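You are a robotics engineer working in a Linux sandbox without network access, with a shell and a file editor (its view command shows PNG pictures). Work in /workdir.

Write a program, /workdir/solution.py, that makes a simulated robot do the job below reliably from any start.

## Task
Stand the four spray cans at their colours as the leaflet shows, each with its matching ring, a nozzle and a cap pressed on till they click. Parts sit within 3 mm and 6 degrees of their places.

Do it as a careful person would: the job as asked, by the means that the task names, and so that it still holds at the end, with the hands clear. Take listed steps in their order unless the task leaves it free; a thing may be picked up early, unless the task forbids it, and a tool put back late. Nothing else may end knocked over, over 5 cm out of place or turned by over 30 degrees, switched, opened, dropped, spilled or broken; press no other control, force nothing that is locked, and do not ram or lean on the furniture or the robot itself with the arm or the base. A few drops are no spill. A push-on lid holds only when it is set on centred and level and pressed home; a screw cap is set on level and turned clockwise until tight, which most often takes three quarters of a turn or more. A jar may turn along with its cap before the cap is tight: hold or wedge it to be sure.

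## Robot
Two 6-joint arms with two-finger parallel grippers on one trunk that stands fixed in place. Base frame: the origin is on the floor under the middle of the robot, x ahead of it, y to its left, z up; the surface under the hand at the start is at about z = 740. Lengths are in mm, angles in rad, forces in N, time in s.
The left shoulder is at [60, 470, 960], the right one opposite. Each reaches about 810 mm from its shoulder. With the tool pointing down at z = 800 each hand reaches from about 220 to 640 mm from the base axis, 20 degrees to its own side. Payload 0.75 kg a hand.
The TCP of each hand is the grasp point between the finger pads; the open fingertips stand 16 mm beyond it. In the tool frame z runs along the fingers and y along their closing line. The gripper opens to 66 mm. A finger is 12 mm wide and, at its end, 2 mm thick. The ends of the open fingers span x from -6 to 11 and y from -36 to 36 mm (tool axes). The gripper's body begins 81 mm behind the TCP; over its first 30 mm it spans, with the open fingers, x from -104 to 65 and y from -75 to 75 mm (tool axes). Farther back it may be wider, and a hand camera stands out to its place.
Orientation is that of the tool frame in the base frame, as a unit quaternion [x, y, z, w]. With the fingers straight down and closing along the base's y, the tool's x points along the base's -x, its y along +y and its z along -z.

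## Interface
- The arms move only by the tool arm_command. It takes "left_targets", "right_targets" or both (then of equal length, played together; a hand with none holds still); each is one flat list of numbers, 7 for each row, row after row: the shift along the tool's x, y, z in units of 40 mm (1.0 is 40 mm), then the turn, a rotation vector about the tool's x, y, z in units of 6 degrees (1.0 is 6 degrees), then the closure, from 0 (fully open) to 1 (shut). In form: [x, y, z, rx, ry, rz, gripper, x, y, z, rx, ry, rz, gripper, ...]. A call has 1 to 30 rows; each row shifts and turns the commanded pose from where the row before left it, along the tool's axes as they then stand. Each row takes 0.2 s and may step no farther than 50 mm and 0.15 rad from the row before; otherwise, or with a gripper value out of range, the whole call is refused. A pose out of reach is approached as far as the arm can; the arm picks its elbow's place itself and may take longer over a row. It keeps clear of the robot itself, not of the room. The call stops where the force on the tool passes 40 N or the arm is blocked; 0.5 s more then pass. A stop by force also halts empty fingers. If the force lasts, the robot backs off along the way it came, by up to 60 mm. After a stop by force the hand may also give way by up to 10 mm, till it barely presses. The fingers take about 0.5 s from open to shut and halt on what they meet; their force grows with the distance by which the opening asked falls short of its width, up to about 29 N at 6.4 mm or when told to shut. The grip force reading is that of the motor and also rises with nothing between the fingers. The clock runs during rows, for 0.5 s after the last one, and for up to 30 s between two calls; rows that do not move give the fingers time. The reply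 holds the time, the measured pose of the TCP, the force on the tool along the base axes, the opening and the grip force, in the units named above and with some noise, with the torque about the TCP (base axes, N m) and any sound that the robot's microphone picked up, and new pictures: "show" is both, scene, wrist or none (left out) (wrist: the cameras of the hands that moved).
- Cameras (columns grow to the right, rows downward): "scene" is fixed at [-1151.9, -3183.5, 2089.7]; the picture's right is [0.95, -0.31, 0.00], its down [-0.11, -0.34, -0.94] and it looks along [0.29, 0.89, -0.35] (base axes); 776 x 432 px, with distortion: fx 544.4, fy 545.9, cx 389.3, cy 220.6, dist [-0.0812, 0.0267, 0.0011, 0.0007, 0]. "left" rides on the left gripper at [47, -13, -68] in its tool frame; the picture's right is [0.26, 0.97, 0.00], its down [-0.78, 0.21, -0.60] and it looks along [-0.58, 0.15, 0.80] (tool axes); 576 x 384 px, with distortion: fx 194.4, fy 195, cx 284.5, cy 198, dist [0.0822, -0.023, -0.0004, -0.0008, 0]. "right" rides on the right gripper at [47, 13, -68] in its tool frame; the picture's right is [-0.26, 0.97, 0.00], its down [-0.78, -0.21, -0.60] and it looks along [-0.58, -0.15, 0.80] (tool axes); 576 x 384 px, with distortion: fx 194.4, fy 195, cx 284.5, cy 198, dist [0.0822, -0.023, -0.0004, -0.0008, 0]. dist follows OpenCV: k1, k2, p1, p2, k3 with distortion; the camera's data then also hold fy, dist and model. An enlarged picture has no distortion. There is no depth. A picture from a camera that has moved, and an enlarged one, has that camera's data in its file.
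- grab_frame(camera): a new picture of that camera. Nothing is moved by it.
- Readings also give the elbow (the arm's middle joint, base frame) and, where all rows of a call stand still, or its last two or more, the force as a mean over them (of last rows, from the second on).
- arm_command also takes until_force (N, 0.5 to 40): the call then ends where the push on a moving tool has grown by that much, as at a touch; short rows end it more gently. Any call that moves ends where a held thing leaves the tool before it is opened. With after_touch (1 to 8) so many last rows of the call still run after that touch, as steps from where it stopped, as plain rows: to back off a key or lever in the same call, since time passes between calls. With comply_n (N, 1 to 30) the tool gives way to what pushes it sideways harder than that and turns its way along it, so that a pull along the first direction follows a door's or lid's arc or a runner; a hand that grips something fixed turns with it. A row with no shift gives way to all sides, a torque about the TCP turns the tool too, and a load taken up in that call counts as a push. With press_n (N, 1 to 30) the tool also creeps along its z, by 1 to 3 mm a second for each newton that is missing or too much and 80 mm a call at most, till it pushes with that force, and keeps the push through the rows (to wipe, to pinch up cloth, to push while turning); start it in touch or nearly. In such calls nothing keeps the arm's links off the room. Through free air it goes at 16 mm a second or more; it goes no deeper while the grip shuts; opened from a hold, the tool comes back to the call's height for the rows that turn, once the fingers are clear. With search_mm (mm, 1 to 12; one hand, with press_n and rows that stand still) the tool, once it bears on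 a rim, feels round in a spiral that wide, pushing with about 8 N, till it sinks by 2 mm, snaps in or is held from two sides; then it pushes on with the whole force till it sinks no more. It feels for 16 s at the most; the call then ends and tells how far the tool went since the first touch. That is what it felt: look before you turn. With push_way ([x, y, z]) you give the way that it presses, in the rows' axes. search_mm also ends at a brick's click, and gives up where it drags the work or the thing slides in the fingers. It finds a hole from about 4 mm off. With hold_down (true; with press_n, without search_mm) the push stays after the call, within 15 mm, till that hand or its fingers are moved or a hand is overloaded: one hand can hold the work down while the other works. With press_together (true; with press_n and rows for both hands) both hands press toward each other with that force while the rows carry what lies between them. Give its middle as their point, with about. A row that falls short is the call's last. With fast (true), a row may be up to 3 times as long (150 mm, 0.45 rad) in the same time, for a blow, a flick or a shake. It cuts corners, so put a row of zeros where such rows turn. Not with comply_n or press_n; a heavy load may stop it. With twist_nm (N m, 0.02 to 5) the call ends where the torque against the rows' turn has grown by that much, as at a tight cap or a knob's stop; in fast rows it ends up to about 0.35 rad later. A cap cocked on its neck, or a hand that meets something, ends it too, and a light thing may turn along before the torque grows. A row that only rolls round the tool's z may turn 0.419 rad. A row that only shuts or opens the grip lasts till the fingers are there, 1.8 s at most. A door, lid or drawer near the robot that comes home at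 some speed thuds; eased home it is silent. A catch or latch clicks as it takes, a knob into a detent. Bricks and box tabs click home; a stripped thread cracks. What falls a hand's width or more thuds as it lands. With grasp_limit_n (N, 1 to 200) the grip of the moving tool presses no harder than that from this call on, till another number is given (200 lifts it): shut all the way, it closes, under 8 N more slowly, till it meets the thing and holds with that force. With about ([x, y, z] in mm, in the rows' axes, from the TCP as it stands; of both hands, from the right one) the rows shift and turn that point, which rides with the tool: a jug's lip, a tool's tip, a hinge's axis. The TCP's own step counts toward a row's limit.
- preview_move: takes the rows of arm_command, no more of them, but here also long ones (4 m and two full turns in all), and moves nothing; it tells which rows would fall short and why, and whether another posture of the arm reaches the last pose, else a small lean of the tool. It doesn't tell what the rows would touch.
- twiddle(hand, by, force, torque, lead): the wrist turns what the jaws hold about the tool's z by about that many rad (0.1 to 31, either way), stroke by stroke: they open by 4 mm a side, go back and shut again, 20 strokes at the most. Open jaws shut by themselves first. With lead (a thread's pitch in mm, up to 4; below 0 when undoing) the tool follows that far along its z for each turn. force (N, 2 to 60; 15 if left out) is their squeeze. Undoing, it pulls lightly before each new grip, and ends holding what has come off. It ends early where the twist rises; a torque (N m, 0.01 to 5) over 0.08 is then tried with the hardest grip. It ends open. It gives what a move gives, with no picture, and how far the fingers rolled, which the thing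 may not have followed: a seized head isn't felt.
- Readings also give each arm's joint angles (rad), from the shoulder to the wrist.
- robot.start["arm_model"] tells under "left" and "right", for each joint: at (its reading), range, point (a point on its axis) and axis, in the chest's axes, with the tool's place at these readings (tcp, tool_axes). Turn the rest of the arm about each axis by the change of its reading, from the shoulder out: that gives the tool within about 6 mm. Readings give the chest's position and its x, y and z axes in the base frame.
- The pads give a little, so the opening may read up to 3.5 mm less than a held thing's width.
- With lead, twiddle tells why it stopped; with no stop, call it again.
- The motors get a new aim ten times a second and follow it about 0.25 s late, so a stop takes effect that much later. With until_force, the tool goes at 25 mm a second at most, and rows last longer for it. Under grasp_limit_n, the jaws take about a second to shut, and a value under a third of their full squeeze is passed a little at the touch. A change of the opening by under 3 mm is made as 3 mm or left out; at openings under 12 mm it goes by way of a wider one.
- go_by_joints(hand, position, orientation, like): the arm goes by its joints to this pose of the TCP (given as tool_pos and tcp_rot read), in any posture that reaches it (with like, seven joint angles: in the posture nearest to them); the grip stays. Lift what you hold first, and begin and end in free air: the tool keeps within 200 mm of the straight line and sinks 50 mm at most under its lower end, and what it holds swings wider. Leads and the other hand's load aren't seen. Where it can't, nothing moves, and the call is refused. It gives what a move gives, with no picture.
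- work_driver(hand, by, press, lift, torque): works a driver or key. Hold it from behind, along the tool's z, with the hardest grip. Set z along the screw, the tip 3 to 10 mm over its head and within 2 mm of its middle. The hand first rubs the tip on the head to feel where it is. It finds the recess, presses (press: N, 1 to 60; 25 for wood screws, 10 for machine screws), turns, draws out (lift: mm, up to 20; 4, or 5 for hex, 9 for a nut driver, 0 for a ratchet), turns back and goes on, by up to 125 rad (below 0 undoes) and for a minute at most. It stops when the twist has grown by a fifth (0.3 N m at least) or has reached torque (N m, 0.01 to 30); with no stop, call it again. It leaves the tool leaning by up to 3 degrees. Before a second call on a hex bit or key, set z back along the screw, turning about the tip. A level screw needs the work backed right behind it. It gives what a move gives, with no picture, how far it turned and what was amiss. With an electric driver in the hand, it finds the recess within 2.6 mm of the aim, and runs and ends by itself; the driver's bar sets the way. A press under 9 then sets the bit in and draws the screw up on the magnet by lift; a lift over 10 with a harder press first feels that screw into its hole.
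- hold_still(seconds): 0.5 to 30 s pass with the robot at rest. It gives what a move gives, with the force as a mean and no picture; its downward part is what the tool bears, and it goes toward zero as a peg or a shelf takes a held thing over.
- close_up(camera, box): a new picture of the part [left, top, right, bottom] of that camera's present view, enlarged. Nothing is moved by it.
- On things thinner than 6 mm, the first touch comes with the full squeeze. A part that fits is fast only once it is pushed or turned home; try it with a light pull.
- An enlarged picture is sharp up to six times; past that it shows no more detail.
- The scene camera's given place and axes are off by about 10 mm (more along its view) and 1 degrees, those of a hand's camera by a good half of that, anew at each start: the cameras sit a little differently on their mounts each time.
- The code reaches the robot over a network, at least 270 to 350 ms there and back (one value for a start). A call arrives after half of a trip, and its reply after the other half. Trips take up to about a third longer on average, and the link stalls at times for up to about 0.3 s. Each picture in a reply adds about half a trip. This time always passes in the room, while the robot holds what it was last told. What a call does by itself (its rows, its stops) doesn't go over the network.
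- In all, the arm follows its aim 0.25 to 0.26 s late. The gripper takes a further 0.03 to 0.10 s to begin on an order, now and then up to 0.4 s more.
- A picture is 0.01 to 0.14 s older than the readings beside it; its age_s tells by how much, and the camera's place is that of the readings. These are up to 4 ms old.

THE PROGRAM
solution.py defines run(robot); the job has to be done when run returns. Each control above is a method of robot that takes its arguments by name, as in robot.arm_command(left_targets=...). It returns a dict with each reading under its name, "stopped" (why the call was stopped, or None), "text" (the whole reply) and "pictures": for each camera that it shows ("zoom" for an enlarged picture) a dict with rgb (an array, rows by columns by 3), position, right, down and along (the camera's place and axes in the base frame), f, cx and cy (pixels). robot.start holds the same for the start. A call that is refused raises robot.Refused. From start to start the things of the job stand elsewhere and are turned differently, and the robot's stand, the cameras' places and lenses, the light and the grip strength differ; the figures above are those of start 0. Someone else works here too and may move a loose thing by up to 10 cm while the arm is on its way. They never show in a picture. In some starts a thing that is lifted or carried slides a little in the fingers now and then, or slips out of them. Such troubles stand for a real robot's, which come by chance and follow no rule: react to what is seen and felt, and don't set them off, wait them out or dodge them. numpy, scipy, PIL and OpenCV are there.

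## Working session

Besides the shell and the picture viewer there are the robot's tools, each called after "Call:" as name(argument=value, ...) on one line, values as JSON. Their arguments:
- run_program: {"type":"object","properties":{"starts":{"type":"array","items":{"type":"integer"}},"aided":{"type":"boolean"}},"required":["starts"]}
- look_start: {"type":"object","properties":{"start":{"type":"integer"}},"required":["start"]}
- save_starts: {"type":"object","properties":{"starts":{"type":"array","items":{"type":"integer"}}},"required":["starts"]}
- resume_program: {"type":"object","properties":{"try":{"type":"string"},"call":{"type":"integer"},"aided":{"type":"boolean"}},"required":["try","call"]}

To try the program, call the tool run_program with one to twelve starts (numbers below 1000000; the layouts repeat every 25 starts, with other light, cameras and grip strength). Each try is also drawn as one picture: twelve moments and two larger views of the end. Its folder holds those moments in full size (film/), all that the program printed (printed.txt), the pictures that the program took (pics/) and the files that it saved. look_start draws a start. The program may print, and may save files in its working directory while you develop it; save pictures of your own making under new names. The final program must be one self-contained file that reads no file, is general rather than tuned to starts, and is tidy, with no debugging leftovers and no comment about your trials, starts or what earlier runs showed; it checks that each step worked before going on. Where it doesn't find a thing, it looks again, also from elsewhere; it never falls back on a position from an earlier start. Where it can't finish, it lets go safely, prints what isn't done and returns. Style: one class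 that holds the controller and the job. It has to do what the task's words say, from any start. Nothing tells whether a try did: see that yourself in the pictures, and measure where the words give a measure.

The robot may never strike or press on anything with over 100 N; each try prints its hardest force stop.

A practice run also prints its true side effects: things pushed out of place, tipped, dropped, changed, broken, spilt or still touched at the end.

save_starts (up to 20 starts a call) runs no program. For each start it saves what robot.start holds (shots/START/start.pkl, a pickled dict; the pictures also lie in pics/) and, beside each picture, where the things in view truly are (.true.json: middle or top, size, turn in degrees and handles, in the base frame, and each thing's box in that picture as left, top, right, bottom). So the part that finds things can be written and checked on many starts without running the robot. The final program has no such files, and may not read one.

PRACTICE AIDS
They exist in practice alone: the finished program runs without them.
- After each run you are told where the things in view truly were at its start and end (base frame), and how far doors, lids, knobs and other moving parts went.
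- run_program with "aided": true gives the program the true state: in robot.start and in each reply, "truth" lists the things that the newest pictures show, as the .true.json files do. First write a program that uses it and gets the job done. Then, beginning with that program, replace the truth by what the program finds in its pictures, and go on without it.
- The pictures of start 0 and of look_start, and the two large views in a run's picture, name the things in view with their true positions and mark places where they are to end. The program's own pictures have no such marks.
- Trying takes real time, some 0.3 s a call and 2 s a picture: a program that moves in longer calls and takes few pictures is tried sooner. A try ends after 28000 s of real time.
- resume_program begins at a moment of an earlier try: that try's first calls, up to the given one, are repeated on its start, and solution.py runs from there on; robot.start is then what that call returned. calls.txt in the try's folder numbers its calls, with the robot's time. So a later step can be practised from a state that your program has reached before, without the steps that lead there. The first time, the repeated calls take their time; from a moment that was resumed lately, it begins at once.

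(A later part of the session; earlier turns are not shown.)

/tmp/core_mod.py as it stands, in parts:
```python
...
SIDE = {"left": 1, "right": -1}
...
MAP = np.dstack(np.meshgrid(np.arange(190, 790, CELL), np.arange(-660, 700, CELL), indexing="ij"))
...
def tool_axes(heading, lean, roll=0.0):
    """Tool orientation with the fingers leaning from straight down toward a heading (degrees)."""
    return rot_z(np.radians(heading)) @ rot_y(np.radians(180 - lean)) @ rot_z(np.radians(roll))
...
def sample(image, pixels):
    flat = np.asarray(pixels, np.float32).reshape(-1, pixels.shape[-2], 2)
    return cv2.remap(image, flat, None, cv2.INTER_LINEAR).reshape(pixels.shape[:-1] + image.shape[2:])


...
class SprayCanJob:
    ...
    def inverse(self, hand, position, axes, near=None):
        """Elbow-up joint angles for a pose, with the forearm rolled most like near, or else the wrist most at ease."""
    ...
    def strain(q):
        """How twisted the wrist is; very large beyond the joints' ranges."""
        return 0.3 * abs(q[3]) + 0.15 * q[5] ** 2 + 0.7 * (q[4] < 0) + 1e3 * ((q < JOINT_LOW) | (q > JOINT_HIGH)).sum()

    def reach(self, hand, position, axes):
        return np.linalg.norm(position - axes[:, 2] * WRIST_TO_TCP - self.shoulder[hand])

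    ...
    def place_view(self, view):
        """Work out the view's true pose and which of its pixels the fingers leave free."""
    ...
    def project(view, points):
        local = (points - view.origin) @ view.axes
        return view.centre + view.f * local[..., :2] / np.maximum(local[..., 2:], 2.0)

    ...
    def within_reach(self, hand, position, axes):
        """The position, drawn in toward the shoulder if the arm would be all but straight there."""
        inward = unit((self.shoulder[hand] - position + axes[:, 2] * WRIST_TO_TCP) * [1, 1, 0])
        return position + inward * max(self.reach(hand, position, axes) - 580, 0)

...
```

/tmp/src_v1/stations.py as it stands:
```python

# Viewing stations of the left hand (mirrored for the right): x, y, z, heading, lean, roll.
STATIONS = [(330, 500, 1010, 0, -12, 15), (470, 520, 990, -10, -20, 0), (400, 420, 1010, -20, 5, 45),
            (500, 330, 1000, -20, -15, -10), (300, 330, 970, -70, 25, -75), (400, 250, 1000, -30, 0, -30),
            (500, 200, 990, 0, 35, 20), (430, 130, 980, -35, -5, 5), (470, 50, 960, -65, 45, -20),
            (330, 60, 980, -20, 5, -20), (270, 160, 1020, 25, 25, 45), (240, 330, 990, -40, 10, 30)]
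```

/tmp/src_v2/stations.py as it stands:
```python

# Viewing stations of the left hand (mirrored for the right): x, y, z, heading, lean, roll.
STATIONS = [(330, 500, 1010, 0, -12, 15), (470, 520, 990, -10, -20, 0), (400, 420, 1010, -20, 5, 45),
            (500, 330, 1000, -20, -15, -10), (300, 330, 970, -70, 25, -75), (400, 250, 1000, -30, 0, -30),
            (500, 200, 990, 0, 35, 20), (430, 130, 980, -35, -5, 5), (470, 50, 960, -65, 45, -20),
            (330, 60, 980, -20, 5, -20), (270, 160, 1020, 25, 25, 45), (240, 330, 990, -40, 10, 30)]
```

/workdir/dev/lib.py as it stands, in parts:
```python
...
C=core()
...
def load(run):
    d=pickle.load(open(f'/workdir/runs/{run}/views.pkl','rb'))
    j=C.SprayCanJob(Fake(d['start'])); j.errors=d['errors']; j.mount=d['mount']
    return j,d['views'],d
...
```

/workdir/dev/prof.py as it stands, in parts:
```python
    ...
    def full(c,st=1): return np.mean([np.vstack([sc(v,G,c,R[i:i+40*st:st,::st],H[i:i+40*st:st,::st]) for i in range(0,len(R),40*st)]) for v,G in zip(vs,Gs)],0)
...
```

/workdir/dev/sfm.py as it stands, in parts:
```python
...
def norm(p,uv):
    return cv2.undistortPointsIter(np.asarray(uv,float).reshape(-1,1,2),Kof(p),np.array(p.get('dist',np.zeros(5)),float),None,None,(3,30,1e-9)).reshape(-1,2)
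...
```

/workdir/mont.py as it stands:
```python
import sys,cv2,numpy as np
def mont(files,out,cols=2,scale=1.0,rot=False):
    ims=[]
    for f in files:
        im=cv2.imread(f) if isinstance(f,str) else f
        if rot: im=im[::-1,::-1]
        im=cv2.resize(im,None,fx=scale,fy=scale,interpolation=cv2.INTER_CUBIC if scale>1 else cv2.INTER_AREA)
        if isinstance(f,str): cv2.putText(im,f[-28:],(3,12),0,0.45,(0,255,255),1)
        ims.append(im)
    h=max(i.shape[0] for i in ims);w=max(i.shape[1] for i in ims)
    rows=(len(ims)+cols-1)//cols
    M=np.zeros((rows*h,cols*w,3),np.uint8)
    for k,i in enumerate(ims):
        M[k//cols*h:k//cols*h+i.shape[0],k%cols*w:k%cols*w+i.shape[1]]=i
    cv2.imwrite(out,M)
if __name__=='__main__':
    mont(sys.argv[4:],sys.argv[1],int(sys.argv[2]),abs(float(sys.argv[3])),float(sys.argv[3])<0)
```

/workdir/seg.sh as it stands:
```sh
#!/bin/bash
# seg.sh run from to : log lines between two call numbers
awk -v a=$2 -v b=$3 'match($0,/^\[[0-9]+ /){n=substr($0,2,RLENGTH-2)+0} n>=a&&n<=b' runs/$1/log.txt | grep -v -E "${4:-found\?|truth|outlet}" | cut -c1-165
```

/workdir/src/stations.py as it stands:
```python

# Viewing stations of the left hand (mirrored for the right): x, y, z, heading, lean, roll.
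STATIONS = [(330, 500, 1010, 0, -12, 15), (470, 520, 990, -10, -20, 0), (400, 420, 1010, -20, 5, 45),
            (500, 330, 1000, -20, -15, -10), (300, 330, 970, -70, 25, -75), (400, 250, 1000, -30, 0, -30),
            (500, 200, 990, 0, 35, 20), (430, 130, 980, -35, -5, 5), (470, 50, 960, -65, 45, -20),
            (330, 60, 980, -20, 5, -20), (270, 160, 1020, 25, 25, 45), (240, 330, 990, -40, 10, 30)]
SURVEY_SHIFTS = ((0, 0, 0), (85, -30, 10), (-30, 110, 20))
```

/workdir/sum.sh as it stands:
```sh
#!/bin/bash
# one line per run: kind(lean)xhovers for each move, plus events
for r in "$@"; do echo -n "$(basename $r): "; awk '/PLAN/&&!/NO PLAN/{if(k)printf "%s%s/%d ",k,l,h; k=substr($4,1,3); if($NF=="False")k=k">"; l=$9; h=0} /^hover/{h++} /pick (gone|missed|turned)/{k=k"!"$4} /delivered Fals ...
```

View /tmp/top.png

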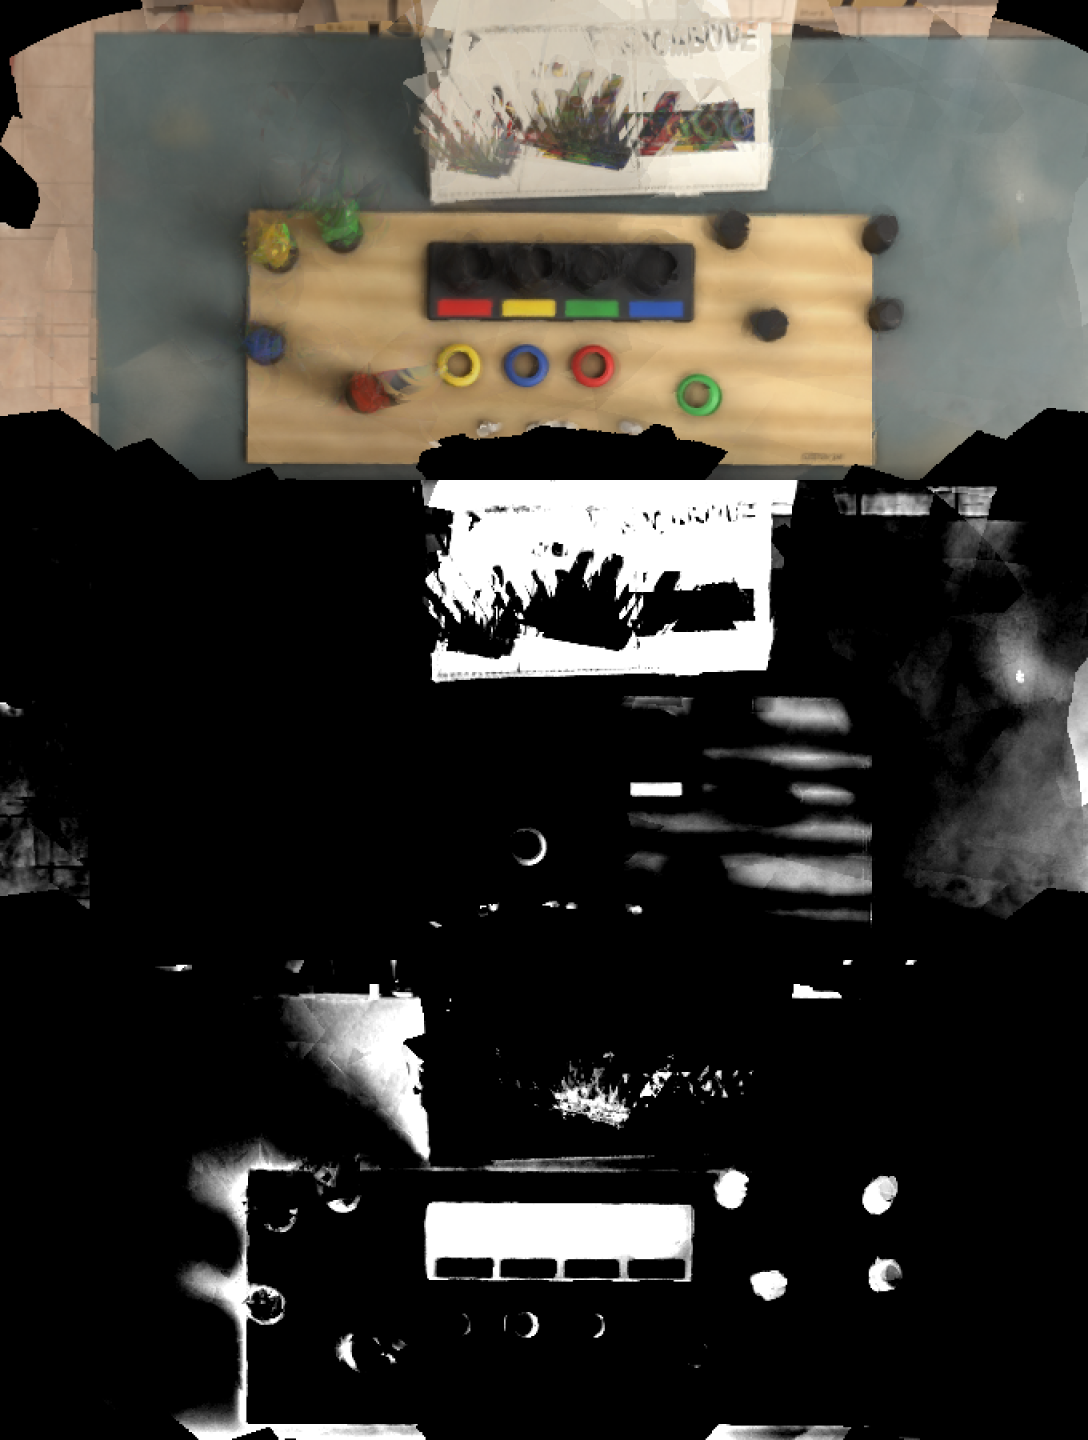

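```bash
cd /workdir; python3 - <<'E'
import json,glob
for s in range(25):
    T={}
    for f in glob.glob(f'shots/{s}/pics/*.true.json'):
        d=json.load(open(f))
        L=d if isinstance(d,list) else d.get('things',d)
        for t in L: T[t['name'],tuple(t.get('centre') or t.get('top') or ())]=t
    if s==0: print({k[0] for k in T})
    print(s,[(t['name'][:8],t.get('centre'),t.get('size'),t.get('yaw')) for t in T.values() if any(w in t['name'] for w in ('leaf','board','tray','stand'))])
E
```

```text
{'green colour ring', 'red spray can', 'blue spray can', 'green spray can', 'white nozzle', 'yellow spray can', 'can stand', 'red colour ring', 'blue colour ring', 'black safety cap', 'yellow colour ring'}
0 [('can stan', [550.0, -52.0, 764.0], [330.0, 96.0, 32.0], -89.0)]
1 [('can stan', [490.0, 50.0, 764.0], [330.0, 96.0, 32.0], -90.0)]
2 [('can stan', [523.0, 49.0, 764.0], [330.0, 96.0, 32.0], 95.0)]
3 [('can stan', [587.0, -47.0, 764.0], [330.0, 96.0, 32.0], -89.0)]
4 [('can stan', [443.0, 100.0, 764.0], [330.0, 96.0, 32.0], -91.0)]
5 [('can stan', [541.0, -49.0, 764.0], [330.0, 96.0, 32.0], -92.0)]
6 [('can stan', [440.0, 50.0, 764.0], [330.0, 96.0, 32.0], -90.0), ('custom c', [370.0, 50.0, 744.0], [780.0, 320.0, 8.0], -90.0), ('custom c', [664.0, 70.0, 873.0], [420.0, 193.0, 265.0], -89.0)]
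7 [('can stan', [599.0, 39.0, 764.0], [330.0, 96.0, 32.0], -90.0)]
8 [('can stan', [540.0, -50.0, 764.0], [330.0, 96.0, 32.0], -90.0)]
9 [('can stan', [490.0, -50.0, 764.0], [330.0, 96.0, 32.0], -90.0)]
10 [('can stan', [591.0, -48.0, 764.0], [330.0, 96.0, 32.0], -91.0)]
11 [('can stan', [532.0, -57.0, 764.0], [330.0, 96.0, 32.0], -91.0)]
12 [('can stan', [490.0, 0.0, 764.0], [330.0, 96.0, 32.0], -90.0)]
13 [('can stan', [497.0, -96.0, 764.0], [330.0, 96.0, 32.0], -90.0)]
14 [('can stan', [588.0, 57.0, 764.0], [330.0, 96.0, 32.0], -89.0)]
15 [('can stan', [440.0, 0.0, 764.0], [330.0, 96.0, 32.0], -90.0)]
16 [('can stan', [489.0, -5.0, 764.0], [330.0, 96.0, 32.0], -90.0)]
17 [('can stan', [540.0, -50.0, 764.0], [330.0, 96.0, 32.0], -90.0)]
18 [('can stan', [490.0, -50.0, 764.0], [330.0, 96.0, 32.0], -90.0)]
19 [('can stan', [490.0, 50.0, 764.0], [330.0, 96.0, 32.0], -90.0)]
20 [('can stan', [493.0, -6.0, 764.0], [330.0, 96.0, 32.0], -90.0)]
21 [('can stan', [440.0, -50.0, 764.0], [330.0, 96.0, 32.0], -90.0)]
22 [('can stan', [497.0, 57.0, 764.0], [330.0, 96.0, 32.0], -90.0)]
23 [('can stan', [488.0, -42.0, 764.0], [330.0, 96.0, 32.0], -89.0)]
24 [('can stan', [490.0, 100.0, 764.0], [330.0, 96.0, 32.0], -90.0)]
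```

```bash
cd /workdir; ls runs/019_start6 | head -30; ls runs/019_start6/film; ls runs/019_start6/pics | head
```

```text
calls.txt
film
film.png
fit_024_locate.jpg
fit_025_locate.jpg
fit_094_locate.jpg
fit_095_locate.jpg
fit_096_held.jpg
fit_097_locate.jpg
fit_098_locate.jpg
fit_099_locate.jpg
fit_168_locate.jpg
fit_169_locate.jpg
fit_238_locate.jpg
fit_239_locate.jpg
fit_240_held.jpg
fit_241_held.jpg
fit_242_held.jpg
fit_243_held.jpg
fit_244_held.jpg
fit_245_held.jpg
fit_246_locate.jpg
fit_247_locate.jpg
fit_248_locate.jpg
fit_317_locate.jpg
fit_318_locate.jpg
fit_319_locate.jpg
fit_320_locate.jpg
fit_321_locate.jpg
fit_322_locate.jpg
00_0s.png
01_36s.png
02_116s.png
03_162s.png
04_302s.png
05_421s.png
06_685s.png
07_964s.png
08_1190s.png
09_1404s.png
10_1738s.png
11_1993s.png
000_left.json
000_left.png
000_right.json
000_right.png
000_scene.json
000_scene.png
004_left.json
004_left.png
007_left.json
007_left.png
```

```bash
cd /workdir/dev; python3 - <<'E'
from lib import *
for run in sorted(os.listdir('/workdir/runs'))[-22:]:
    try: d=pickle.load(open(f'/workdir/runs/{run}/views.pkl','rb'))
    except Exception as e: continue
    T={}
    for v in d['views']:
        for t in getattr(v,'truth',[]):
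            if 'custom' in t['name'] or 'stand' in t['name']: T.setdefault(t['name'],t)
    print(run,[(k[-8:],t['centre'],t['size'],t['yaw']) for k,t in T.items()])
E
```

```text
013_start34 [('an stand', [490.0, -50.0, 764.0], [330.0, 96.0, 32.0], -90.0)]
013_start7 [('an stand', [599.0, 39.0, 764.0], [330.0, 96.0, 32.0], -90.0), ('an board', [529.0, 39.0, 744.0], [780.0, 320.0, 8.0], -90.0), (' leaflet', [815.0, 106.0, 873.0], [420.0, 193.0, 265.0], -88.0)]
013_start8 [('an stand', [540.0, -50.0, 764.0], [330.0, 96.0, 32.0], -90.0)]
014_start1 [('an stand', [490.0, 50.0, 764.0], [330.0, 96.0, 32.0], -90.0), ('an board', [420.0, 50.0, 744.0], [780.0, 320.0, 8.0], -90.0), (' leaflet', [698.0, 47.0, 873.0], [420.0, 193.0, 265.0], -92.0)]
014_start10 [('an stand', [591.0, -48.0, 764.0], [330.0, 96.0, 32.0], -91.0), ('an board', [521.0, -46.0, 744.0], [780.0, 320.0, 8.0], -91.0), (' leaflet', [812.0, -5.0, 873.0], [420.0, 193.0, 265.0], -92.0)]
014_start11 [('an stand', [532.0, -57.0, 764.0], [330.0, 96.0, 32.0], -91.0), ('an board', [420.0, -50.0, 744.0], [780.0, 320.0, 8.0], -90.0), (' leaflet', [709.0, 1.0, 873.0], [420.0, 193.0, 265.0], -91.0)]
014_start13 [('an stand', [497.0, -96.0, 764.0], [330.0, 96.0, 32.0], -90.0), ('an board', [427.0, -96.0, 744.0], [780.0, 320.0, 8.0], -90.0), (' leaflet', [709.0, -130.0, 873.0], [420.0, 193.0, 265.0], -88.0)]
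014_start14 [('an stand', [588.0, 57.0, 764.0], [330.0, 96.0, 32.0], -89.0), ('an board', [518.0, 56.0, 744.0], [780.0, 320.0, 8.0], -89.0), (' leaflet', [809.0, 22.0, 873.0], [420.0, 193.0, 265.0], -91.0)]
014_start3 [('an stand', [587.0, -47.0, 764.0], [330.0, 96.0, 32.0], -89.0), ('an board', [517.0, -48.0, 744.0], [780.0, 320.0, 8.0], -89.0), (' leaflet', [817.0, -53.0, 873.0], [420.0, 193.0, 265.0], -90.0)]
014_start5 [('an stand', [541.0, -49.0, 764.0], [330.0, 96.0, 32.0], -92.0), ('an board', [471.0, -46.0, 744.0], [780.0, 320.0, 8.0], -92.0), (' leaflet', [758.0, -44.0, 873.0], [420.0, 193.0, 265.0], -89.0)]
014_start6 [('an stand', [440.0, 50.0, 764.0], [330.0, 96.0, 32.0], -90.0), (' leaflet', [664.0, 70.0, 873.0], [420.0, 193.0, 265.0], -89.0), ('an board', [370.0, 50.0, 744.0], [780.0, 320.0, 8.0], -90.0)]
017_start6 []
018_start10 [('an stand', [591.0, -48.0, 764.0], [330.0, 96.0, 32.0], -91.0), ('an board', [521.0, -46.0, 744.0], [780.0, 320.0, 8.0], -91.0), (' leaflet', [812.0, -5.0, 873.0], [420.0, 193.0, 265.0], -92.0)]
018_start11 [('an stand', [532.0, -57.0, 764.0], [330.0, 96.0, 32.0], -91.0), ('an board', [420.0, -50.0, 744.0], [780.0, 320.0, 8.0], -90.0), (' leaflet', [709.0, 1.0, 873.0], [420.0, 193.0, 265.0], -91.0)]
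018_start13 [('an stand', [497.0, -96.0, 764.0], [330.0, 96.0, 32.0], -90.0), ('an board', [427.0, -96.0, 744.0], [780.0, 320.0, 8.0], -90.0), (' leaflet', [709.0, -130.0, 873.0], [420.0, 193.0, 265.0], -88.0)]
018_start3 [('an stand', [587.0, -47.0, 764.0], [330.0, 96.0, 32.0], -89.0), ('an board', [517.0, -48.0, 744.0], [780.0, 320.0, 8.0], -89.0), (' leaflet', [817.0, -53.0, 873.0], [420.0, 193.0, 265.0], -90.0)]
019_start14 [('an stand', [588.0, 57.0, 764.0], [330.0, 96.0, 32.0], -89.0), ('an board', [518.0, 55.0, 744.0], [780.0, 320.0, 8.0], -89.0), (' leaflet', [809.0, 22.0, 873.0], [420.0, 193.0, 265.0], -91.0)]
019_start15 [('an stand', [440.0, 0.0, 764.0], [330.0, 96.0, 32.0], -90.0), ('an board', [370.0, 0.0, 744.0], [780.0, 320.0, 8.0], -90.0), (' leaflet', [651.0, -44.0, 873.0], [420.0, 193.0, 265.0], -88.0)]
019_start16 [('an stand', [489.0, -5.0, 764.0], [330.0, 96.0, 32.0], -90.0)]
019_start6 [('an stand', [440.0, 50.0, 764.0], [330.0, 96.0, 32.0], -90.0), (' leaflet', [664.0, 70.0, 873.0], [420.0, 193.0, 265.0], -89.0), ('an board', [370.0, 50.0, 744.0], [780.0, 320.0, 8.0], -90.0)]
```

View /workdir/runs/019_start6/film/11_1993s.png

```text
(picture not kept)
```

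```bash
cd /workdir/dev; cat > t26.py <<'E'
from lib import *
j,V,d=load('019_start15')
from types import SimpleNamespace as NS
def cover(ST,shift=(0,0,0),err=None):
    pts=np.dstack([C.MAP,np.full(C.MAP.shape[:2],754.)]); n=np.zeros(C.MAP.shape[:2])
    for h in C.HANDS:
        v0=[v for v in V if v.hand==h][0]; s=C.SIDE[h]
        j.errors[h]=np.zeros(12)
        if err is not None: j.errors[h][4]=np.radians(err)
        for *p,hd,lean,roll in ST:
            A=C.tool_axes(s*hd,lean,s*roll); P=j.within_reach(h,np.add(p,shift)*[1,s,1],A); q=j.inverse(h,P,A)
            if h=='left' and err is None: print(p,hd,lean,roll,q,round(j.strain(q),2),round(j.reach(h,P,A)))
            v=NS(**v0.__dict__); v.read=(q,P,A); j.place_view(v)
            n+=(C.sample(v.free,j.project(v,pts))>0)&(np.linalg.norm(pts-v.origin,axis=2)<520)
    return n
def show(ns):
    ims=[]
    for n in ns:
        im=cv2.applyColorMap(np.clip(n*28,0,255).astype(np.uint8),cv2.COLORMAP_JET); im[n<2]=0
        for x in (210,250,530,690): im[int((x-190)/2)]=255
        for y in (-490,0,490): im[:,int((y+660)/2)]=255
        ims.append(im[::-1,::-1])
    cv2.imwrite('/tmp/cov.png',np.vstack(ims))
if __name__=='__main__':
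    show([cover(C.STATIONS),cover(C.STATIONS,err=-5),cover(C.STATIONS,err=5)])
    cv2.imwrite('/tmp/m.png',np.hstack([V[6].rgb,V[8].rgb])[...,::-1])
E
python3 t26.py
```

```text
[330, 500, 1010] 0 -12 15 [ 0.1  -0.13  1.91  0.02  1.58  0.36] 0.02 398
[470, 520, 990] -10 -20 0 [0.08 0.43 1.23 0.09 1.81 0.26] 0.04 526
[400, 420, 1010] -20 5 45 [-0.14 -0.09  1.85 -0.02  1.3   1.  ] 0.16 411
[500, 330, 1000] -20 -15 -10 [-0.31  0.58  0.95  0.01  1.88 -0.14] 0.01 564
[300, 330, 970] -70 25 -75 [-0.28 -0.39  2.34 -0.43  0.98 -0.17] 0.13 291
[400, 250, 1000] -30 0 -30 [-0.57  0.17  1.56  0.    1.42 -0.57] 0.05 471
[500, 200, 990] 0 35 20 [-0.69  0.26  1.59  0.5   0.87 -0.59] 0.2 465
[430, 130, 980] -35 -5 5 [-0.74  0.61  0.94 -0.01  1.68 -0.04] 0.0 564
[470, 50, 960] -65 45 -20 [-0.69  0.42  1.52 -0.61  0.55  0.51] 0.22 477
[330, 60, 980] -20 5 -20 [-1.01  0.43  1.24  0.05  1.4  -1.02] 0.17 525
[270, 160, 1020] 25 25 45 [-1.2   0.05  1.7   0.44  1.43 -0.93] 0.26 442
[240, 330, 990] -40 10 30 [-0.65 -0.53  2.31 -0.01  1.19  0.57] 0.05 298
```

View /tmp/cov.png

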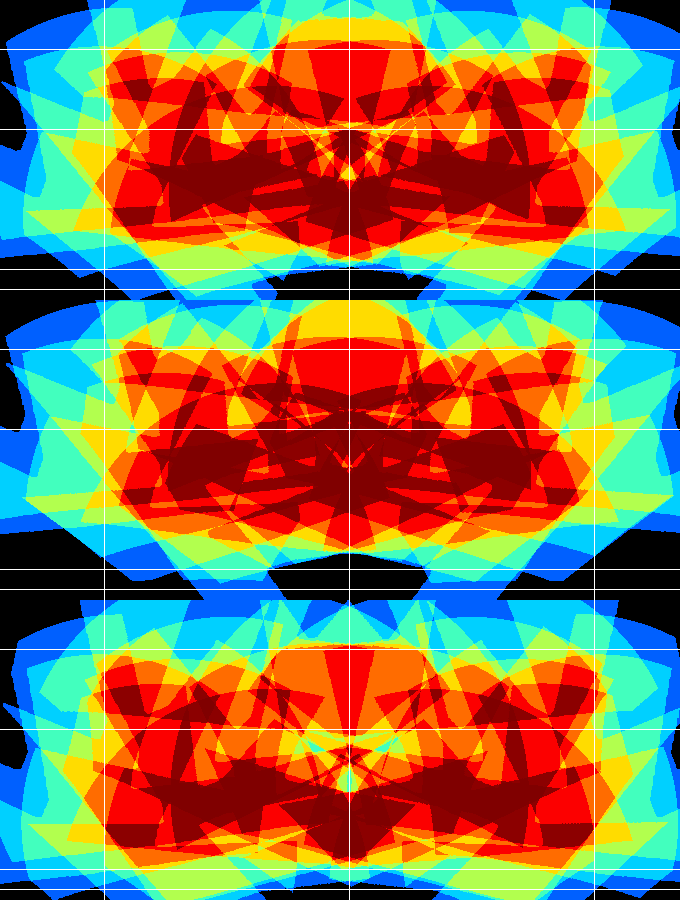

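View /tmp/m.png

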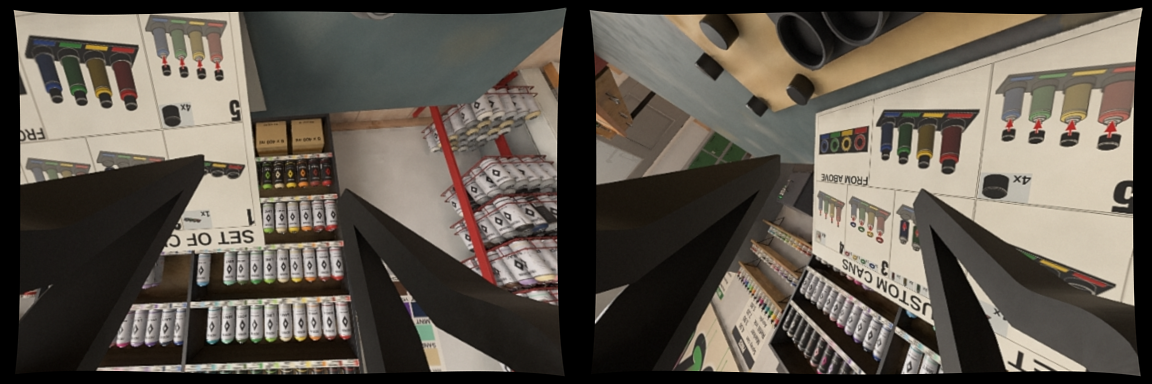

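```bash
cd /workdir/dev; cat > t27.py <<'E'
from t26 import *
ST=list(C.STATIONS)+[(270,200,970,-90,-12,0),(290,130,980,-20,-25,0),(280,400,1000,60,-10,0)]
ST[9]=(330,60,980,-20,5,-20)
show([cover(ST),cover(ST,err=-5),cover(ST,err=5)])
E
python3 t27.py | tail -3
```

```text
[270, 200, 970] -90 -12 0 [-0.98  0.1   1.77  0.12  1.45  0.57] 0.08 428
[290, 130, 980] -20 -25 0 [-0.87  0.45  1.26 -0.22  1.81 -0.53] 0.11 522
[280, 400, 1000] 60 -10 0 [-0.17 -0.37  2.16 -0.17  1.42 -1.18] 0.26 338
```

View /tmp/cov.png

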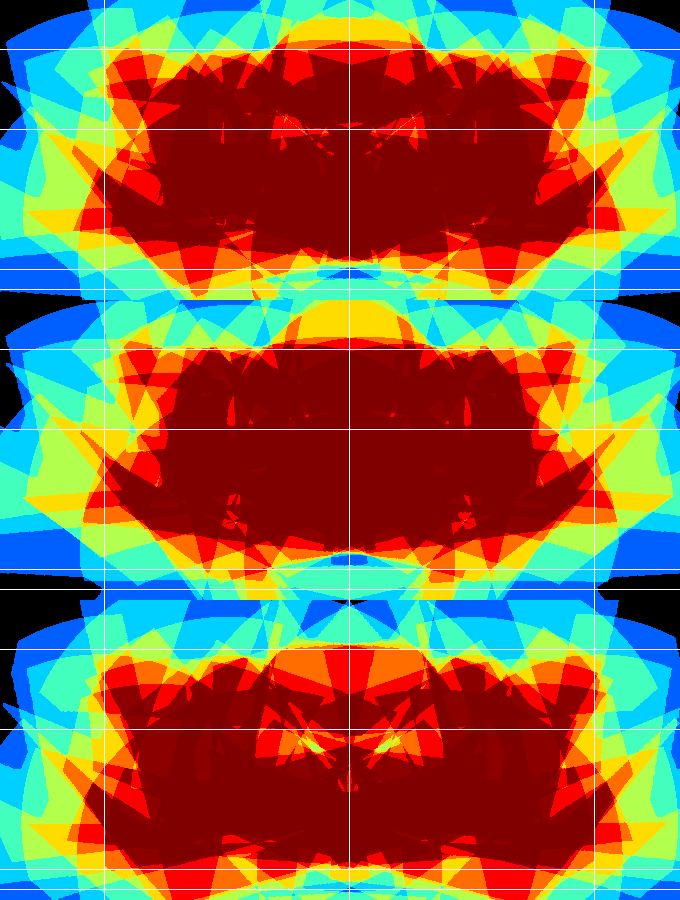

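```bash
cd /workdir; ./sum.sh runs/014_* runs/018_* runs/019_*; for r in 014_start6 014_start14 014_start3 018_start3; do echo == $r; grep -n -E "STOPPED|thud|NOT HOLD|left the|slip" runs/$r/log.txt | head -6 | cut -c1-220; done
```

```text
014_start1: can40/1 can>300/1 can270/1 can350/1 can340/1 rin330/1 rin70/1 rin270/1 rin310/1 noz150/1 noz210/1 noz120/1 noz150/1 cap330/2 cap80/1 cap100/1 cap>20/1 cap120/1
014_start10: can0/1 can280/1 can>340/1 can!STOP!FAIL230/5 can>20/1 can!STOP!FAIL230/5 rin60/1 rin!gone320/0 rin>0/1 rin160/1 noz>250/1 noz220/1 noz160/1 cap!missed330/0 cap>30/1 cap190/1 cap>70/1 cap160/1
014_start11: can340/1 can10/1 can>310/1 can260/1 can>0/1 can260/1 rin80/1 rin320/1 rin!gone70/0 rin10/1 rin80/1 noz!thud!FAIL200/1 noz230/1 noz160/1 noz!FAIL200/1 noz>!gone90/0 cap0/1 cap>30/1 cap150/1
014_start13: can350/1 can>340/1 can250/1 can>0/1 can250/1 can>330/1 can250/1 rin20/1 rin60/1 rin70/1 rin90/1 noz150/1 noz!thud!FAIL210/1 noz>0/1 noz!turned210/0 noz!gone270/0 noz200/1 noz190/1 noz!thud!FAIL80/1 noz>340/2 noz!turned230/0 noz!gone170/0 noz!FAIL330/3 noz!turned110/0 noz>!gone30/0 noz>10/1 noz!turned230/0 noz!gone340/0 cap50/1 cap110/1 cap0/1
014_start14: can310/1 can>0/1 can!STOP!FAIL200/0 can!STOP!FAIL20/0 can300/1 can>0/1 can200/1 rin290/1 rin>!gone280/0 rin>290/1 rin250/1 rin300/1 noz>!gone40/0 noz150/1 noz>60/1 noz210/1 noz180/1 cap>20/1 cap150/1 cap60/1 cap>20/1 cap130/1
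014_start3: can0/1 can40/1 can>350/1 can240/1 can>340/1 can240/1 rin50/1 rin310/1 rin330/1 rin50/1 noz210/1 noz>20/1 noz150/1 noz200/1 noz200/1 cap350/1 cap!FAIL200/1 cap!thud!FAIL200/3 cap!gone240/0 cap!FAIL40/1 cap>10/1 cap160/1 cap30/2 cap>!reach!gone0/0
014_start5: can320/1 can50/1 can>320/1 can240/1 can>330/1 can240/1 rin290/1 rin300/1 rin340/1 rin50/1 noz>20/1 noz130/1 noz160/1 noz210/1 noz220/1 cap90/1 cap>30/1 cap130/1 cap340/1 cap50/1
014_start6: can0/1 can>310/1 can!STOP!FAIL240/0 can0/1 can320/2 rin300/1 rin350/1 rin310/1 noz!reach!reach!reach!reach!reach!reach!reach!reach!reach230/1 noz150/1 noz130/1 cap80/1 cap50/1 cap>280/1 cap120/1
018_start10: can~70/1 can44/1 can>38/0 can44/1 can>25/0 can44/1 rin!gone44/0 rin>5/0 rin50/1 rin44/1 rin38/1 rin32/1 noz>15/0 noz50/1 noz50/1 noz44/1 noz25/1 cap44/1 cap>5/0 cap44/1 cap44/1 cap32/1
018_start11: can50/1 can38/1 can>32/0 can38/1 can>~50/0 can38/1 rin44/1 rin38/1 rin32/1 rin32/1 noz~44/1 noz32/1 noz32/1 noz25/1 cap44/1 cap>5/0 cap38/1 cap32/1 cap25/1
018_start13: can32/1 can>5/0 can32/1 can>15/0 can25/1 can>5/0 can25/1 rin44/1 rin25/1 rin15/1 rin5/1 noz32/1 noz25/1 noz15/2 noz5/1 cap44/2 cap32/1 cap15/1 cap5/1
018_start3: can~62/1 can44/1 can>44/0 can38/1 can>5/0 can38/1 rin!thud!STOP!FAIL44/0 rin44/1 rin44/1 rin38/1 rin32/1 noz~~50/1 noz>15/0 noz~~50/1 noz44/1 noz32/1 cap~~50/1 cap>38/0 cap44/1 cap44/1 cap32/1
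019_start14: can!DROP!FAIL50/0 can50/0 can56/0 can62/0 can62/0 MISSING can!DROP!FAIL50/0 can>50/0 can44/1 MISSING MISSING MISSING NOPLAN-can-yellow can!thud!thud!DROP!FAIL50/0 MISSING can~!reach!reach!reach!reach!reach!reach!reach!reach!reach!reach!reach!reach!STOP~!reach!reach!reach!reach!reach!reach!FAIL~!reach!reach!reach!thud!reach50/6 NOPLAN-can-green NOPLAN-can-yellow can70/1
019_start15: MISSING MISSING MISSING MISSING NOPLAN-can-yellow can!thud!DROP!FAIL25/0 MISSING MISSING NOPLAN-can-green can!DROP!FAIL38/0 MISSING can!DROP!FAIL5/0 can5/1 NOPLAN-can-yellow NOPLAN-can-green can~56/1
019_start16: can50/1 can>5/0 MISSING can!thud!DROP!FAIL44/0 can56/1 can15/1 can>!thud!DROP!FAIL50/0 MISSING MISSING MISSING NOPLAN-can-blue NOPLAN-can-blue can>!thud!thud!DROP!FAIL56/0
019_start6: MISSING MISSING NOPLAN-can-green can!DROP!FAIL25/0 can44/1 MISSING MISSING can!thud!DROP!FAIL50/0 MISSING MISSING can!STOP!FAIL50/0 can15/6 MISSING MISSING can!DROP!FAIL5/0 can~~!reach!reach!reach!reach!reach!reach!reach!reach!STOP!missed70/0 can~~!reach!reach!reach!reach!reach!reach!reach!reach!STOP!missed70/0 can~~!reach!reach!reach!reach!reach!reach!reach!STOP!missed70/0 can~~!reach!reach!reach!reach!reach!reach!reach!reach!reach!reach!missed70/0 MISSING MISSING NOPLAN-can-green can!reach~!reach!reach!reach!gone80/0 can~~~~80/1
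== 014_start6
64:   ! 119 go_by_joints ['stopped (right hand): the held thing left the tool; the commanded pose is now the measured one']
65:   ! STOPPED 119 go_by_joints stopped (right hand): the held thing left the tool; the commanded pose is now the measured one
66:   ! NOT HOLDING 119 right 0.0 [421.15 -68.75 878.79]
== 014_start14
63:   ! 121 go_by_joints ['stopped (right hand): the held thing left the tool; the commanded pose is now the measured one']
64:   ! STOPPED 121 go_by_joints stopped (right hand): the held thing left the tool; the commanded pose is now the measured one
65:   ! NOT HOLDING 121 right 0.0 [529.51 -44.16 894.32]
77:   ! NOT HOLDING 153 left 30.2 [615.47 409.87 888.89]
78:   ! 154 go_by_joints ['stopped (left hand): the held thing left the tool; the commanded pose is now the measured one']
79:   ! STOPPED 154 go_by_joints stopped (left hand): the held thing left the tool; the commanded pose is now the measured one
== 014_start3
415:   ! 590 arm_command ['heard: thud']
== 018_start3
135:   ! 227 arm_command ['heard: thud', 'stopped in row 11 (right hand): the held thing left the tool; the commanded pose is now the measured one']
136:   ! STOPPED 227 arm_command stopped in row 11 (right hand): the held thing left the tool; the commanded pose is now the measured one
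137:   ! NOT HOLDING 227 right 0.0 [452.35 109.11 939.9 ]
138:   ! NOT HOLDING 228 right 0.0 [452.07 108.91 939.48]
```

```bash
cd /workdir; for r in 019_start6 019_start14; do echo == $r; grep -E "out of reach|STOPPED|DROPPED|PLAN|ROWS" runs/$r/log.txt | cut -c1-260 | head -36; done
```

```text
== 019_start6
[52 t65] PLAN can green 0.96 left 80 25 0 130 [453.2  256.73 743.8 ] [448.6    4.89 753.12] [0. 0. 1.] True 
DROPPED 68 can green [471.33  69.32 899.04] 0.0
[218 t364] NO PLAN can green [array([554.43, 137.14, 759.15])] 
[218 t364] PLAN can blue 3.32 left 80 44 90 140 [349.57 423.04 745.28] [450.05 -76.16 751.79] [0. 0. 1.] True 
[250 t431] PLAN can yellow 2.76 left 80 50 0 200 [447.94 469.01 762.75] [450.33  83.84 751.79] [0. 0. 1.] True 
DROPPED 266 can yellow [ 490.59  429.34 1008.1 ] 0.0
[416 t712] PLAN can yellow 2.7 left 80 50 0 200 [462.94 422.72 763.82] [450.3   83.68 752.58] [0. 0. 1.] True 
   ! STOPPED 432 arm_command stopped in row 15 (left hand): the held thing left the tool; the commanded pose is now the measured one
[585 t1006] PLAN can yellow 0.16 left 80 15 320 140 [450.21  83.39 751.89] [450.55  83.21 753.01] [0. 0. 1.] True 
[648 t1123] PLAN can red 0.06 left 80 5 320 120 [303.95 242.7  744.97] [450.76 163.21 753.01] [0. 0. 1.] True 
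DROPPED 664 can red [427.63 169.91 882.71] 0.0
[814 t1393] PLAN can red 8.34 left 80 70 0 140 [359.44 217.07 770.57] [451.12 162.96 752.37] [0. 0. 1.] True 
[815 t1404] ROWS swing [ 0.05 -0.49  2.1  -0.    1.44  0.04] [-0.64  0.19  2.25  0.11 -0.52 -0.07] 
[820 t1419] ROWS swing [-0.65  0.15  2.23  0.12 -0.44 -0.09] [-0.99 -0.21  2.18  0.32  0.95  2.15] 
   ! 826 arm_command ["left hand out of reach, approached as far as the arm can: row 6 (row 6: the arm would meet the robot's body; short by 3.0 mm and 0.0 rad)"]
   ! 827 arm_command ["left hand out of reach, approached as far as the arm can: row 2 (row 2: the arm would meet the robot's body; short by 4.0 mm and 0.0 rad)"]
   ! 828 arm_command ["left hand out of reach, approached as far as the arm can: row 2 (row 2: the arm would meet the robot's body; short by 5.0 mm and 0.017 rad)"]
   ! 829 arm_command ["left hand out of reach, approached as far as the arm can: row 2 (row 2: the arm would meet the robot's body; short by 5.0 mm and 0.017 rad)"]
   ! 830 arm_command ["left hand out of reach, approached as far as the arm can: row 2 (row 2: the arm would meet the robot's body; short by 6.0 mm and 0.017 rad)"]
   ! 831 arm_command ["left hand out of reach, approached as far as the arm can: row 3 (row 3: the arm would meet the robot's body; short by 6.0 mm and 0.017 rad)"]
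   ! 832 arm_command ["left hand out of reach, approached as far as the arm can: row 3 (row 3: the arm would meet the robot's body; short by 6.0 mm and 0.035 rad)"]
   ! 833 arm_command ["left hand out of reach, approached as far as the arm can: row 5 (row 5: the arm would meet the robot's body; short by 5.0 mm and 0.017 rad)", 'stopped in row 6 (left hand): the force on the tool passed its limit at 48 N (the readings are
   ! STOPPED 833 arm_command stopped in row 6 (left hand): the force on the tool passed its limit at 48 N (the readings are from after the stop); the commanded pose is now the measured one
[836 t1450] PLAN can red 11.77 left 80 70 0 140 [357.91 213.1  767.64] [451.83 163.76 752.63] [0. 0. 1.] True 
[837 t1456] ROWS swing [-0.99 -0.17  2.18  0.29  0.93  2.16] [-0.64  0.19  2.24  0.11 -0.51 -0.08] 
[843 t1472] ROWS swing [-0.64  0.19  2.24  0.12 -0.5  -0.08] [-0.96 -0.19  2.21  0.27  0.9   2.26] 
   ! 848 arm_command ["left hand out of reach, approached as far as the arm can: row 8 (row 8: the arm would meet the robot's body; short by 10.0 mm and 0.0 rad)"]
   ! 849 arm_command ["left hand out of reach, approached as far as the arm can: row 2 (row 2: the arm would meet the robot's body; short by 4.0 mm and 0.0 rad)"]
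   ! 850 arm_command ["left hand out of reach, approached as far as the arm can: row 2 (row 2: the arm would meet the robot's body; short by 6.0 mm and 0.017 rad)"]
   ! 851 arm_command ["left hand out of reach, approached as far as the arm can: row 2 (row 2: the arm would meet the robot's body; short by 6.0 mm and 0.017 rad)"]
   ! 852 arm_command ["left hand out of reach, approached as far as the arm can: row 2 (row 2: the arm would meet the robot's body; short by 4.0 mm and 0.017 rad)"]
   ! 853 arm_command ["left hand out of reach, approached as far as the arm can: row 2 (row 2: the arm would meet the robot's body; short by 5.0 mm and 0.017 rad)"]
   ! 854 arm_command ["left hand out of reach, approached as far as the arm can: row 3 (row 3: the arm would meet the robot's body; short by 6.0 mm and 0.035 rad)"]
   ! 855 arm_command ["left hand out of reach, approached as far as the arm can: row 4 (row 4: the arm would meet the robot's body; short by 3.0 mm and 0.017 rad)", 'stopped in row 5 (left hand): the force on the tool passed its limit at 60 N (the readings are
   ! STOPPED 855 arm_command stopped in row 5 (left hand): the force on the tool passed its limit at 60 N (the readings are from after the stop); the commanded pose is now the measured one
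[858 t1501] PLAN can red 16.68 left 80 70 0 140 [357.51 213.11 767.88] [451.9  163.55 752.81] [0. 0. 1.] True 
== 019_start14
[52 t63] PLAN can green 7.7 left 80 50 310 130 [572.09 294.06 749.16] [601.68  18.34 758.21] [0. 0. 1.] True 
DROPPED 68 can green [608.91  37.11 900.73] 0.0
[122 t196] PLAN can green 5.04 left 80 50 60 130 [600.91 100.03 768.84] [601.41  18.54 758.53] [0. 0. 1.] True 
[178 t299] PLAN can green 4.94 left 80 56 40 120 [600.01 100.38 766.75] [602.12  18.82 758.28] [0. 0. 1.] True 
[234 t401] PLAN can green 4.69 left 80 62 0 160 [599.42  99.38 765.76] [601.55  18.65 758.34] [0. 0. 1.] True 
[290 t504] PLAN can green 4.71 left 80 62 0 160 [599.11  99.59 764.73] [601.65  18.73 758.25] [0. 0. 1.] True 
[346 t607] PLAN can green 4.74 left 80 50 300 130 [599.41  98.74 758.77] [601.6   18.53 758.45] [0. 0. 1.] True 
DROPPED 361 can green [606.5   65.22 886.62] 0.0
[467 t828] PLAN can blue 8.87 left 80 50 0 130 [480.43 477.4  766.8 ] [ 400.   -140.    748.21] [0. 0. 1.] False 
[486 t900] PLAN can blue 3.35 right 80 44 300 220 [ 400.   -140.    748.21] [603.35 -62.37 758.22] [0. 0. 1.] True 
[520 t966] PLAN can yellow 8.75 left 80 50 60 120 [614.03 410.36 749.52] [600.07  97.6  758.22] [0. 0. 1.] True 
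DROPPED 537 can yellow [605.37 221.12 936.49] 0.0
[695 t1264] NO PLAN can yellow [] 
[695 t1264] PLAN can red 10.54 left 80 50 240 210 [474.92 265.75 749.06] [597.86 178.64 759.77] [0. 0. 1.] True 
[709 t1326] ROWS swing [-0.15  0.58  1.31 -0.8   1.65  2.05] [-0.74  0.79  0.91  0.88  1.27 -1.49] 
   ! 751 arm_command ['left hand out of reach, approached as far as the arm can: row 5 (row 5: joint 2 at its end (1 is at the shoulder); short by 9.0 mm and 0.052 rad)']
   ! 752 arm_command ['left hand out of reach, approached as far as the arm can: row 5 (row 5: joint 2 at its end (1 is at the shoulder); short by 10.0 mm and 0.017 rad)']
   ! 753 arm_command ['left hand out of reach, approached as far as the arm can: row 5 (row 5: joint 2 at its end (1 is at the shoulder); short by 4.0 mm and 0.0 rad)']
   ! 754 arm_command ['left hand out of reach, approached as far as the arm can: row 5 (row 5: joint 2 at its end (1 is at the shoulder); short by 6.0 mm and 0.017 rad)']
   ! 758 arm_command ['left hand out of reach, approached as far as the arm can: row 5 (row 5: joint 2 at its end (1 is at the shoulder); short by 4.0 mm and 0.0 rad)']
   ! 763 arm_command ['left hand out of reach, approached as far as the arm can: row 4 (row 4: joint 2 at its end (1 is at the shoulder); short by 8.0 mm and 0.035 rad)']
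   ! 764 arm_command ['left hand out of reach, approached as far as the arm can: row 5 (row 5: joint 2 at its end (1 is at the shoulder); short by 7.0 mm and 0.017 rad)']
   ! 765 arm_command ['left hand out of reach, approached as far as the arm can: row 5 (row 5: joint 2 at its end (1 is at the shoulder); short by 5.0 mm and 0.0 rad)']
   ! 766 arm_command ['left hand out of reach, approached as far as the arm can: row 5 (row 5: joint 2 at its end (1 is at the shoulder); short by 4.0 mm and 0.0 rad)']
   ! 767 arm_command ['left hand out of reach, approached as far as the arm can: row 5 (row 5: joint 2 at its end (1 is at the shoulder); short by 4.0 mm and 0.0 rad)']
   ! 770 arm_command ['left hand out of reach, approached as far as the arm can: row 5 (row 5: joint 2 at its end (1 is at the shoulder); short by 4.0 mm and 0.0 rad)']
   ! 779 arm_command ['left hand out of reach, approached as far as the arm can: row 4 (row 4: joint 2 at its end (1 is at the shoulder); short by 4.0 mm and 0.017 rad)']
   ! STOPPED 781 arm_command stopped in row 6 (left hand): the arm was blocked (hand on something outside); the commanded pose is now the measured one
[783 t1497] ROWS swing [-0.82  0.89  1.46  1.98  1.58 -2.29] [-0.79  1.13  1.04  2.08  1.66 -2.2 ] 
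   ! 785 arm_command ['left hand out of reach, approached as far as the arm can: row 3 (row 3: joint 2 at its end (1 is at the shoulder); short by 9.0 mm and 0.0 rad)']
   ! 786 arm_command ['left hand out of reach, approached as far as the arm can: row 5 (row 5: joint 2 at its end (1 is at the shoulder); short by 10.0 mm and 0.0 rad)']
   ! 788 arm_command ['left hand out of reach, approached as far as the arm can: row 4 (row 4: joint 2 at its end (1 is at the shoulder); short by 10.0 mm and 0.017 rad)']
   ! 789 arm_command ['left hand out of reach, approached as far as the arm can: row 6 (row 6: joint 2 at its end (1 is at the shoulder); short by 9.0 mm and 0.0 rad)']
   ! 790 arm_command ['left hand out of reach, approached as far as the arm can: row 6 (row 6: joint 2 at its end (1 is at the shoulder); short by 5.0 mm and 0.0 rad)']
   ! 791 arm_command ['left hand out of reach, approached as far as the arm can: row 5 (row 5: joint 2 at its end (1 is at the shoulder); short by 3.0 mm and 0.0 rad)']
[798 t1530] ROWS swing [-0.75  0.76  1.22  2.11  1.45 -1.91] [-0.11  0.78  1.36  1.26 -2.18 -1.21] 
```

```bash
cd /workdir; ./seg.sh 014_start6 100 150 'found\?|outlet' | head -30; echo; ./seg.sh 014_start14 100 190 'found\?|outlet' | head -50
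```

```text
[102 t180] delivered True 
   truth blue spray can [260.0, -96.0, 813.0] tilt 0 yaw -170.0
   truth blue colour ring [335.0, 92.0, 754.0] tilt 0 yaw -90.0
[102 t180] PLAN can blue 0.16 right 15 240 230 [ 260.   -100.    743.91] [448.95 -75.28 753.91] True 
[107 t188] locate socket 0.91 [ 1.28 -0.25 -1.15] [0. 0. 1.] v30
[112 t193] locate can 0.71 [0.22 0.17 0.03] [0. 0. 1.] v31
[115 t201] at part [-0.32 -0.38 -0.64] 
[117 t205] gripped 50.8 
[117 t205] pick held 
   ! 119 go_by_joints ['stopped (right hand): the held thing left the tool; the commanded pose is now the measured one']
   ! STOPPED 119 go_by_joints stopped (right hand): the held thing left the tool; the commanded pose is now the measured one
   ! NOT HOLDING 119 right 0.0 [421.15 -68.75 878.79]
[122 t215] delivered False 
[123 t215] locate can 0.06 [-7.01  3.49  3.48] [0. 0. 1.] v32
[137 t235] searched [] 
   truth blue spray can [390.0, -186.0, 774.0] tilt 90 yaw 72.0
   truth blue colour ring [335.0, 92.0, 754.0] tilt 0 yaw -90.0
[137 t235] PLAN can yellow 2.76 left 50 0 90 [447.75 469.38 764.51] [449.33  84.72 753.91] True 
[141 t246] locate socket 0.67 [ 1.48 -1.36  0.79] [0. 0. 1.] v39
[146 t253] locate can 0.53 [-1.05  0.2   0.4 ] [0.03 1.   0.  ] v40
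[150 t263] at part [0.84 0.62 0.31] 

[104 t184] delivered True 
   truth blue spray can [397.0, -140.0, 813.0] tilt 0 yaw -120.0
   truth blue colour ring [482.0, 97.0, 754.0] tilt 0 yaw -89.0
[104 t184] PLAN can blue 3.14 right 56 200 240 [ 400.  -140.   748.2] [602.09 -63.49 758.2 ] True 
[109 t191] locate socket 1.04 [ 0.54  2.31 -0.01] [0. 0. 1.] v30
[114 t198] locate can 0.69 [-1.92  3.16  0.16] [0. 0. 1.] v31
[117 t205] at part [-0.59  0.17 -1.28] 
[119 t210] gripped 50.5 
[119 t210] pick held 
   ! 121 go_by_joints ['stopped (right hand): the held thing left the tool; the commanded pose is now the measured one']
   ! STOPPED 121 go_by_joints stopped (right hand): the held thing left the tool; the commanded pose is now the measured one
   ! NOT HOLDING 121 right 0.0 [529.51 -44.16 894.32]
[124 t219] delivered False 
[125 t219] locate can 0.28 [-4.42 13.64  0.8 ] [ 0.16 -0.07  0.99] v32
[139 t239] searched [] 
   truth blue spray can [434.0, 78.0, 774.0] tilt 90 yaw 152.0
[139 t239] PLAN can yellow 2.03 left 38 20 140 [614.72 408.38 748.82] [599.2   96.49 758.2 ] True 
[143 t248] locate socket 0.96 [ 0.45 -0.01  0.25] [0. 0. 1.] v39
[148 t254] locate can 0.74 [ 0.6  -0.11  0.87] [0. 0. 1.] v40
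[150 t259] at part [-0.26 -0.75 -0.2 ] 
[152 t263] gripped 50.8 
[152 t263] pick held 
   ! NOT HOLDING 153 left 30.2 [615.47 409.87 888.89]
   ! 154 go_by_joints ['stopped (left hand): the held thing left the tool; the commanded pose is now the measured one']
   ! STOPPED 154 go_by_joints stopped (left hand): the held thing left the tool; the commanded pose is now the measured one
   ! NOT HOLDING 154 left 0.0 [624.75 178.04 891.27]
[157 t274] delivered False 
[158 t274] locate can 0.16 [ 1.62  5.12 -0.29] [ 0.11 -0.02  0.99] v41
```

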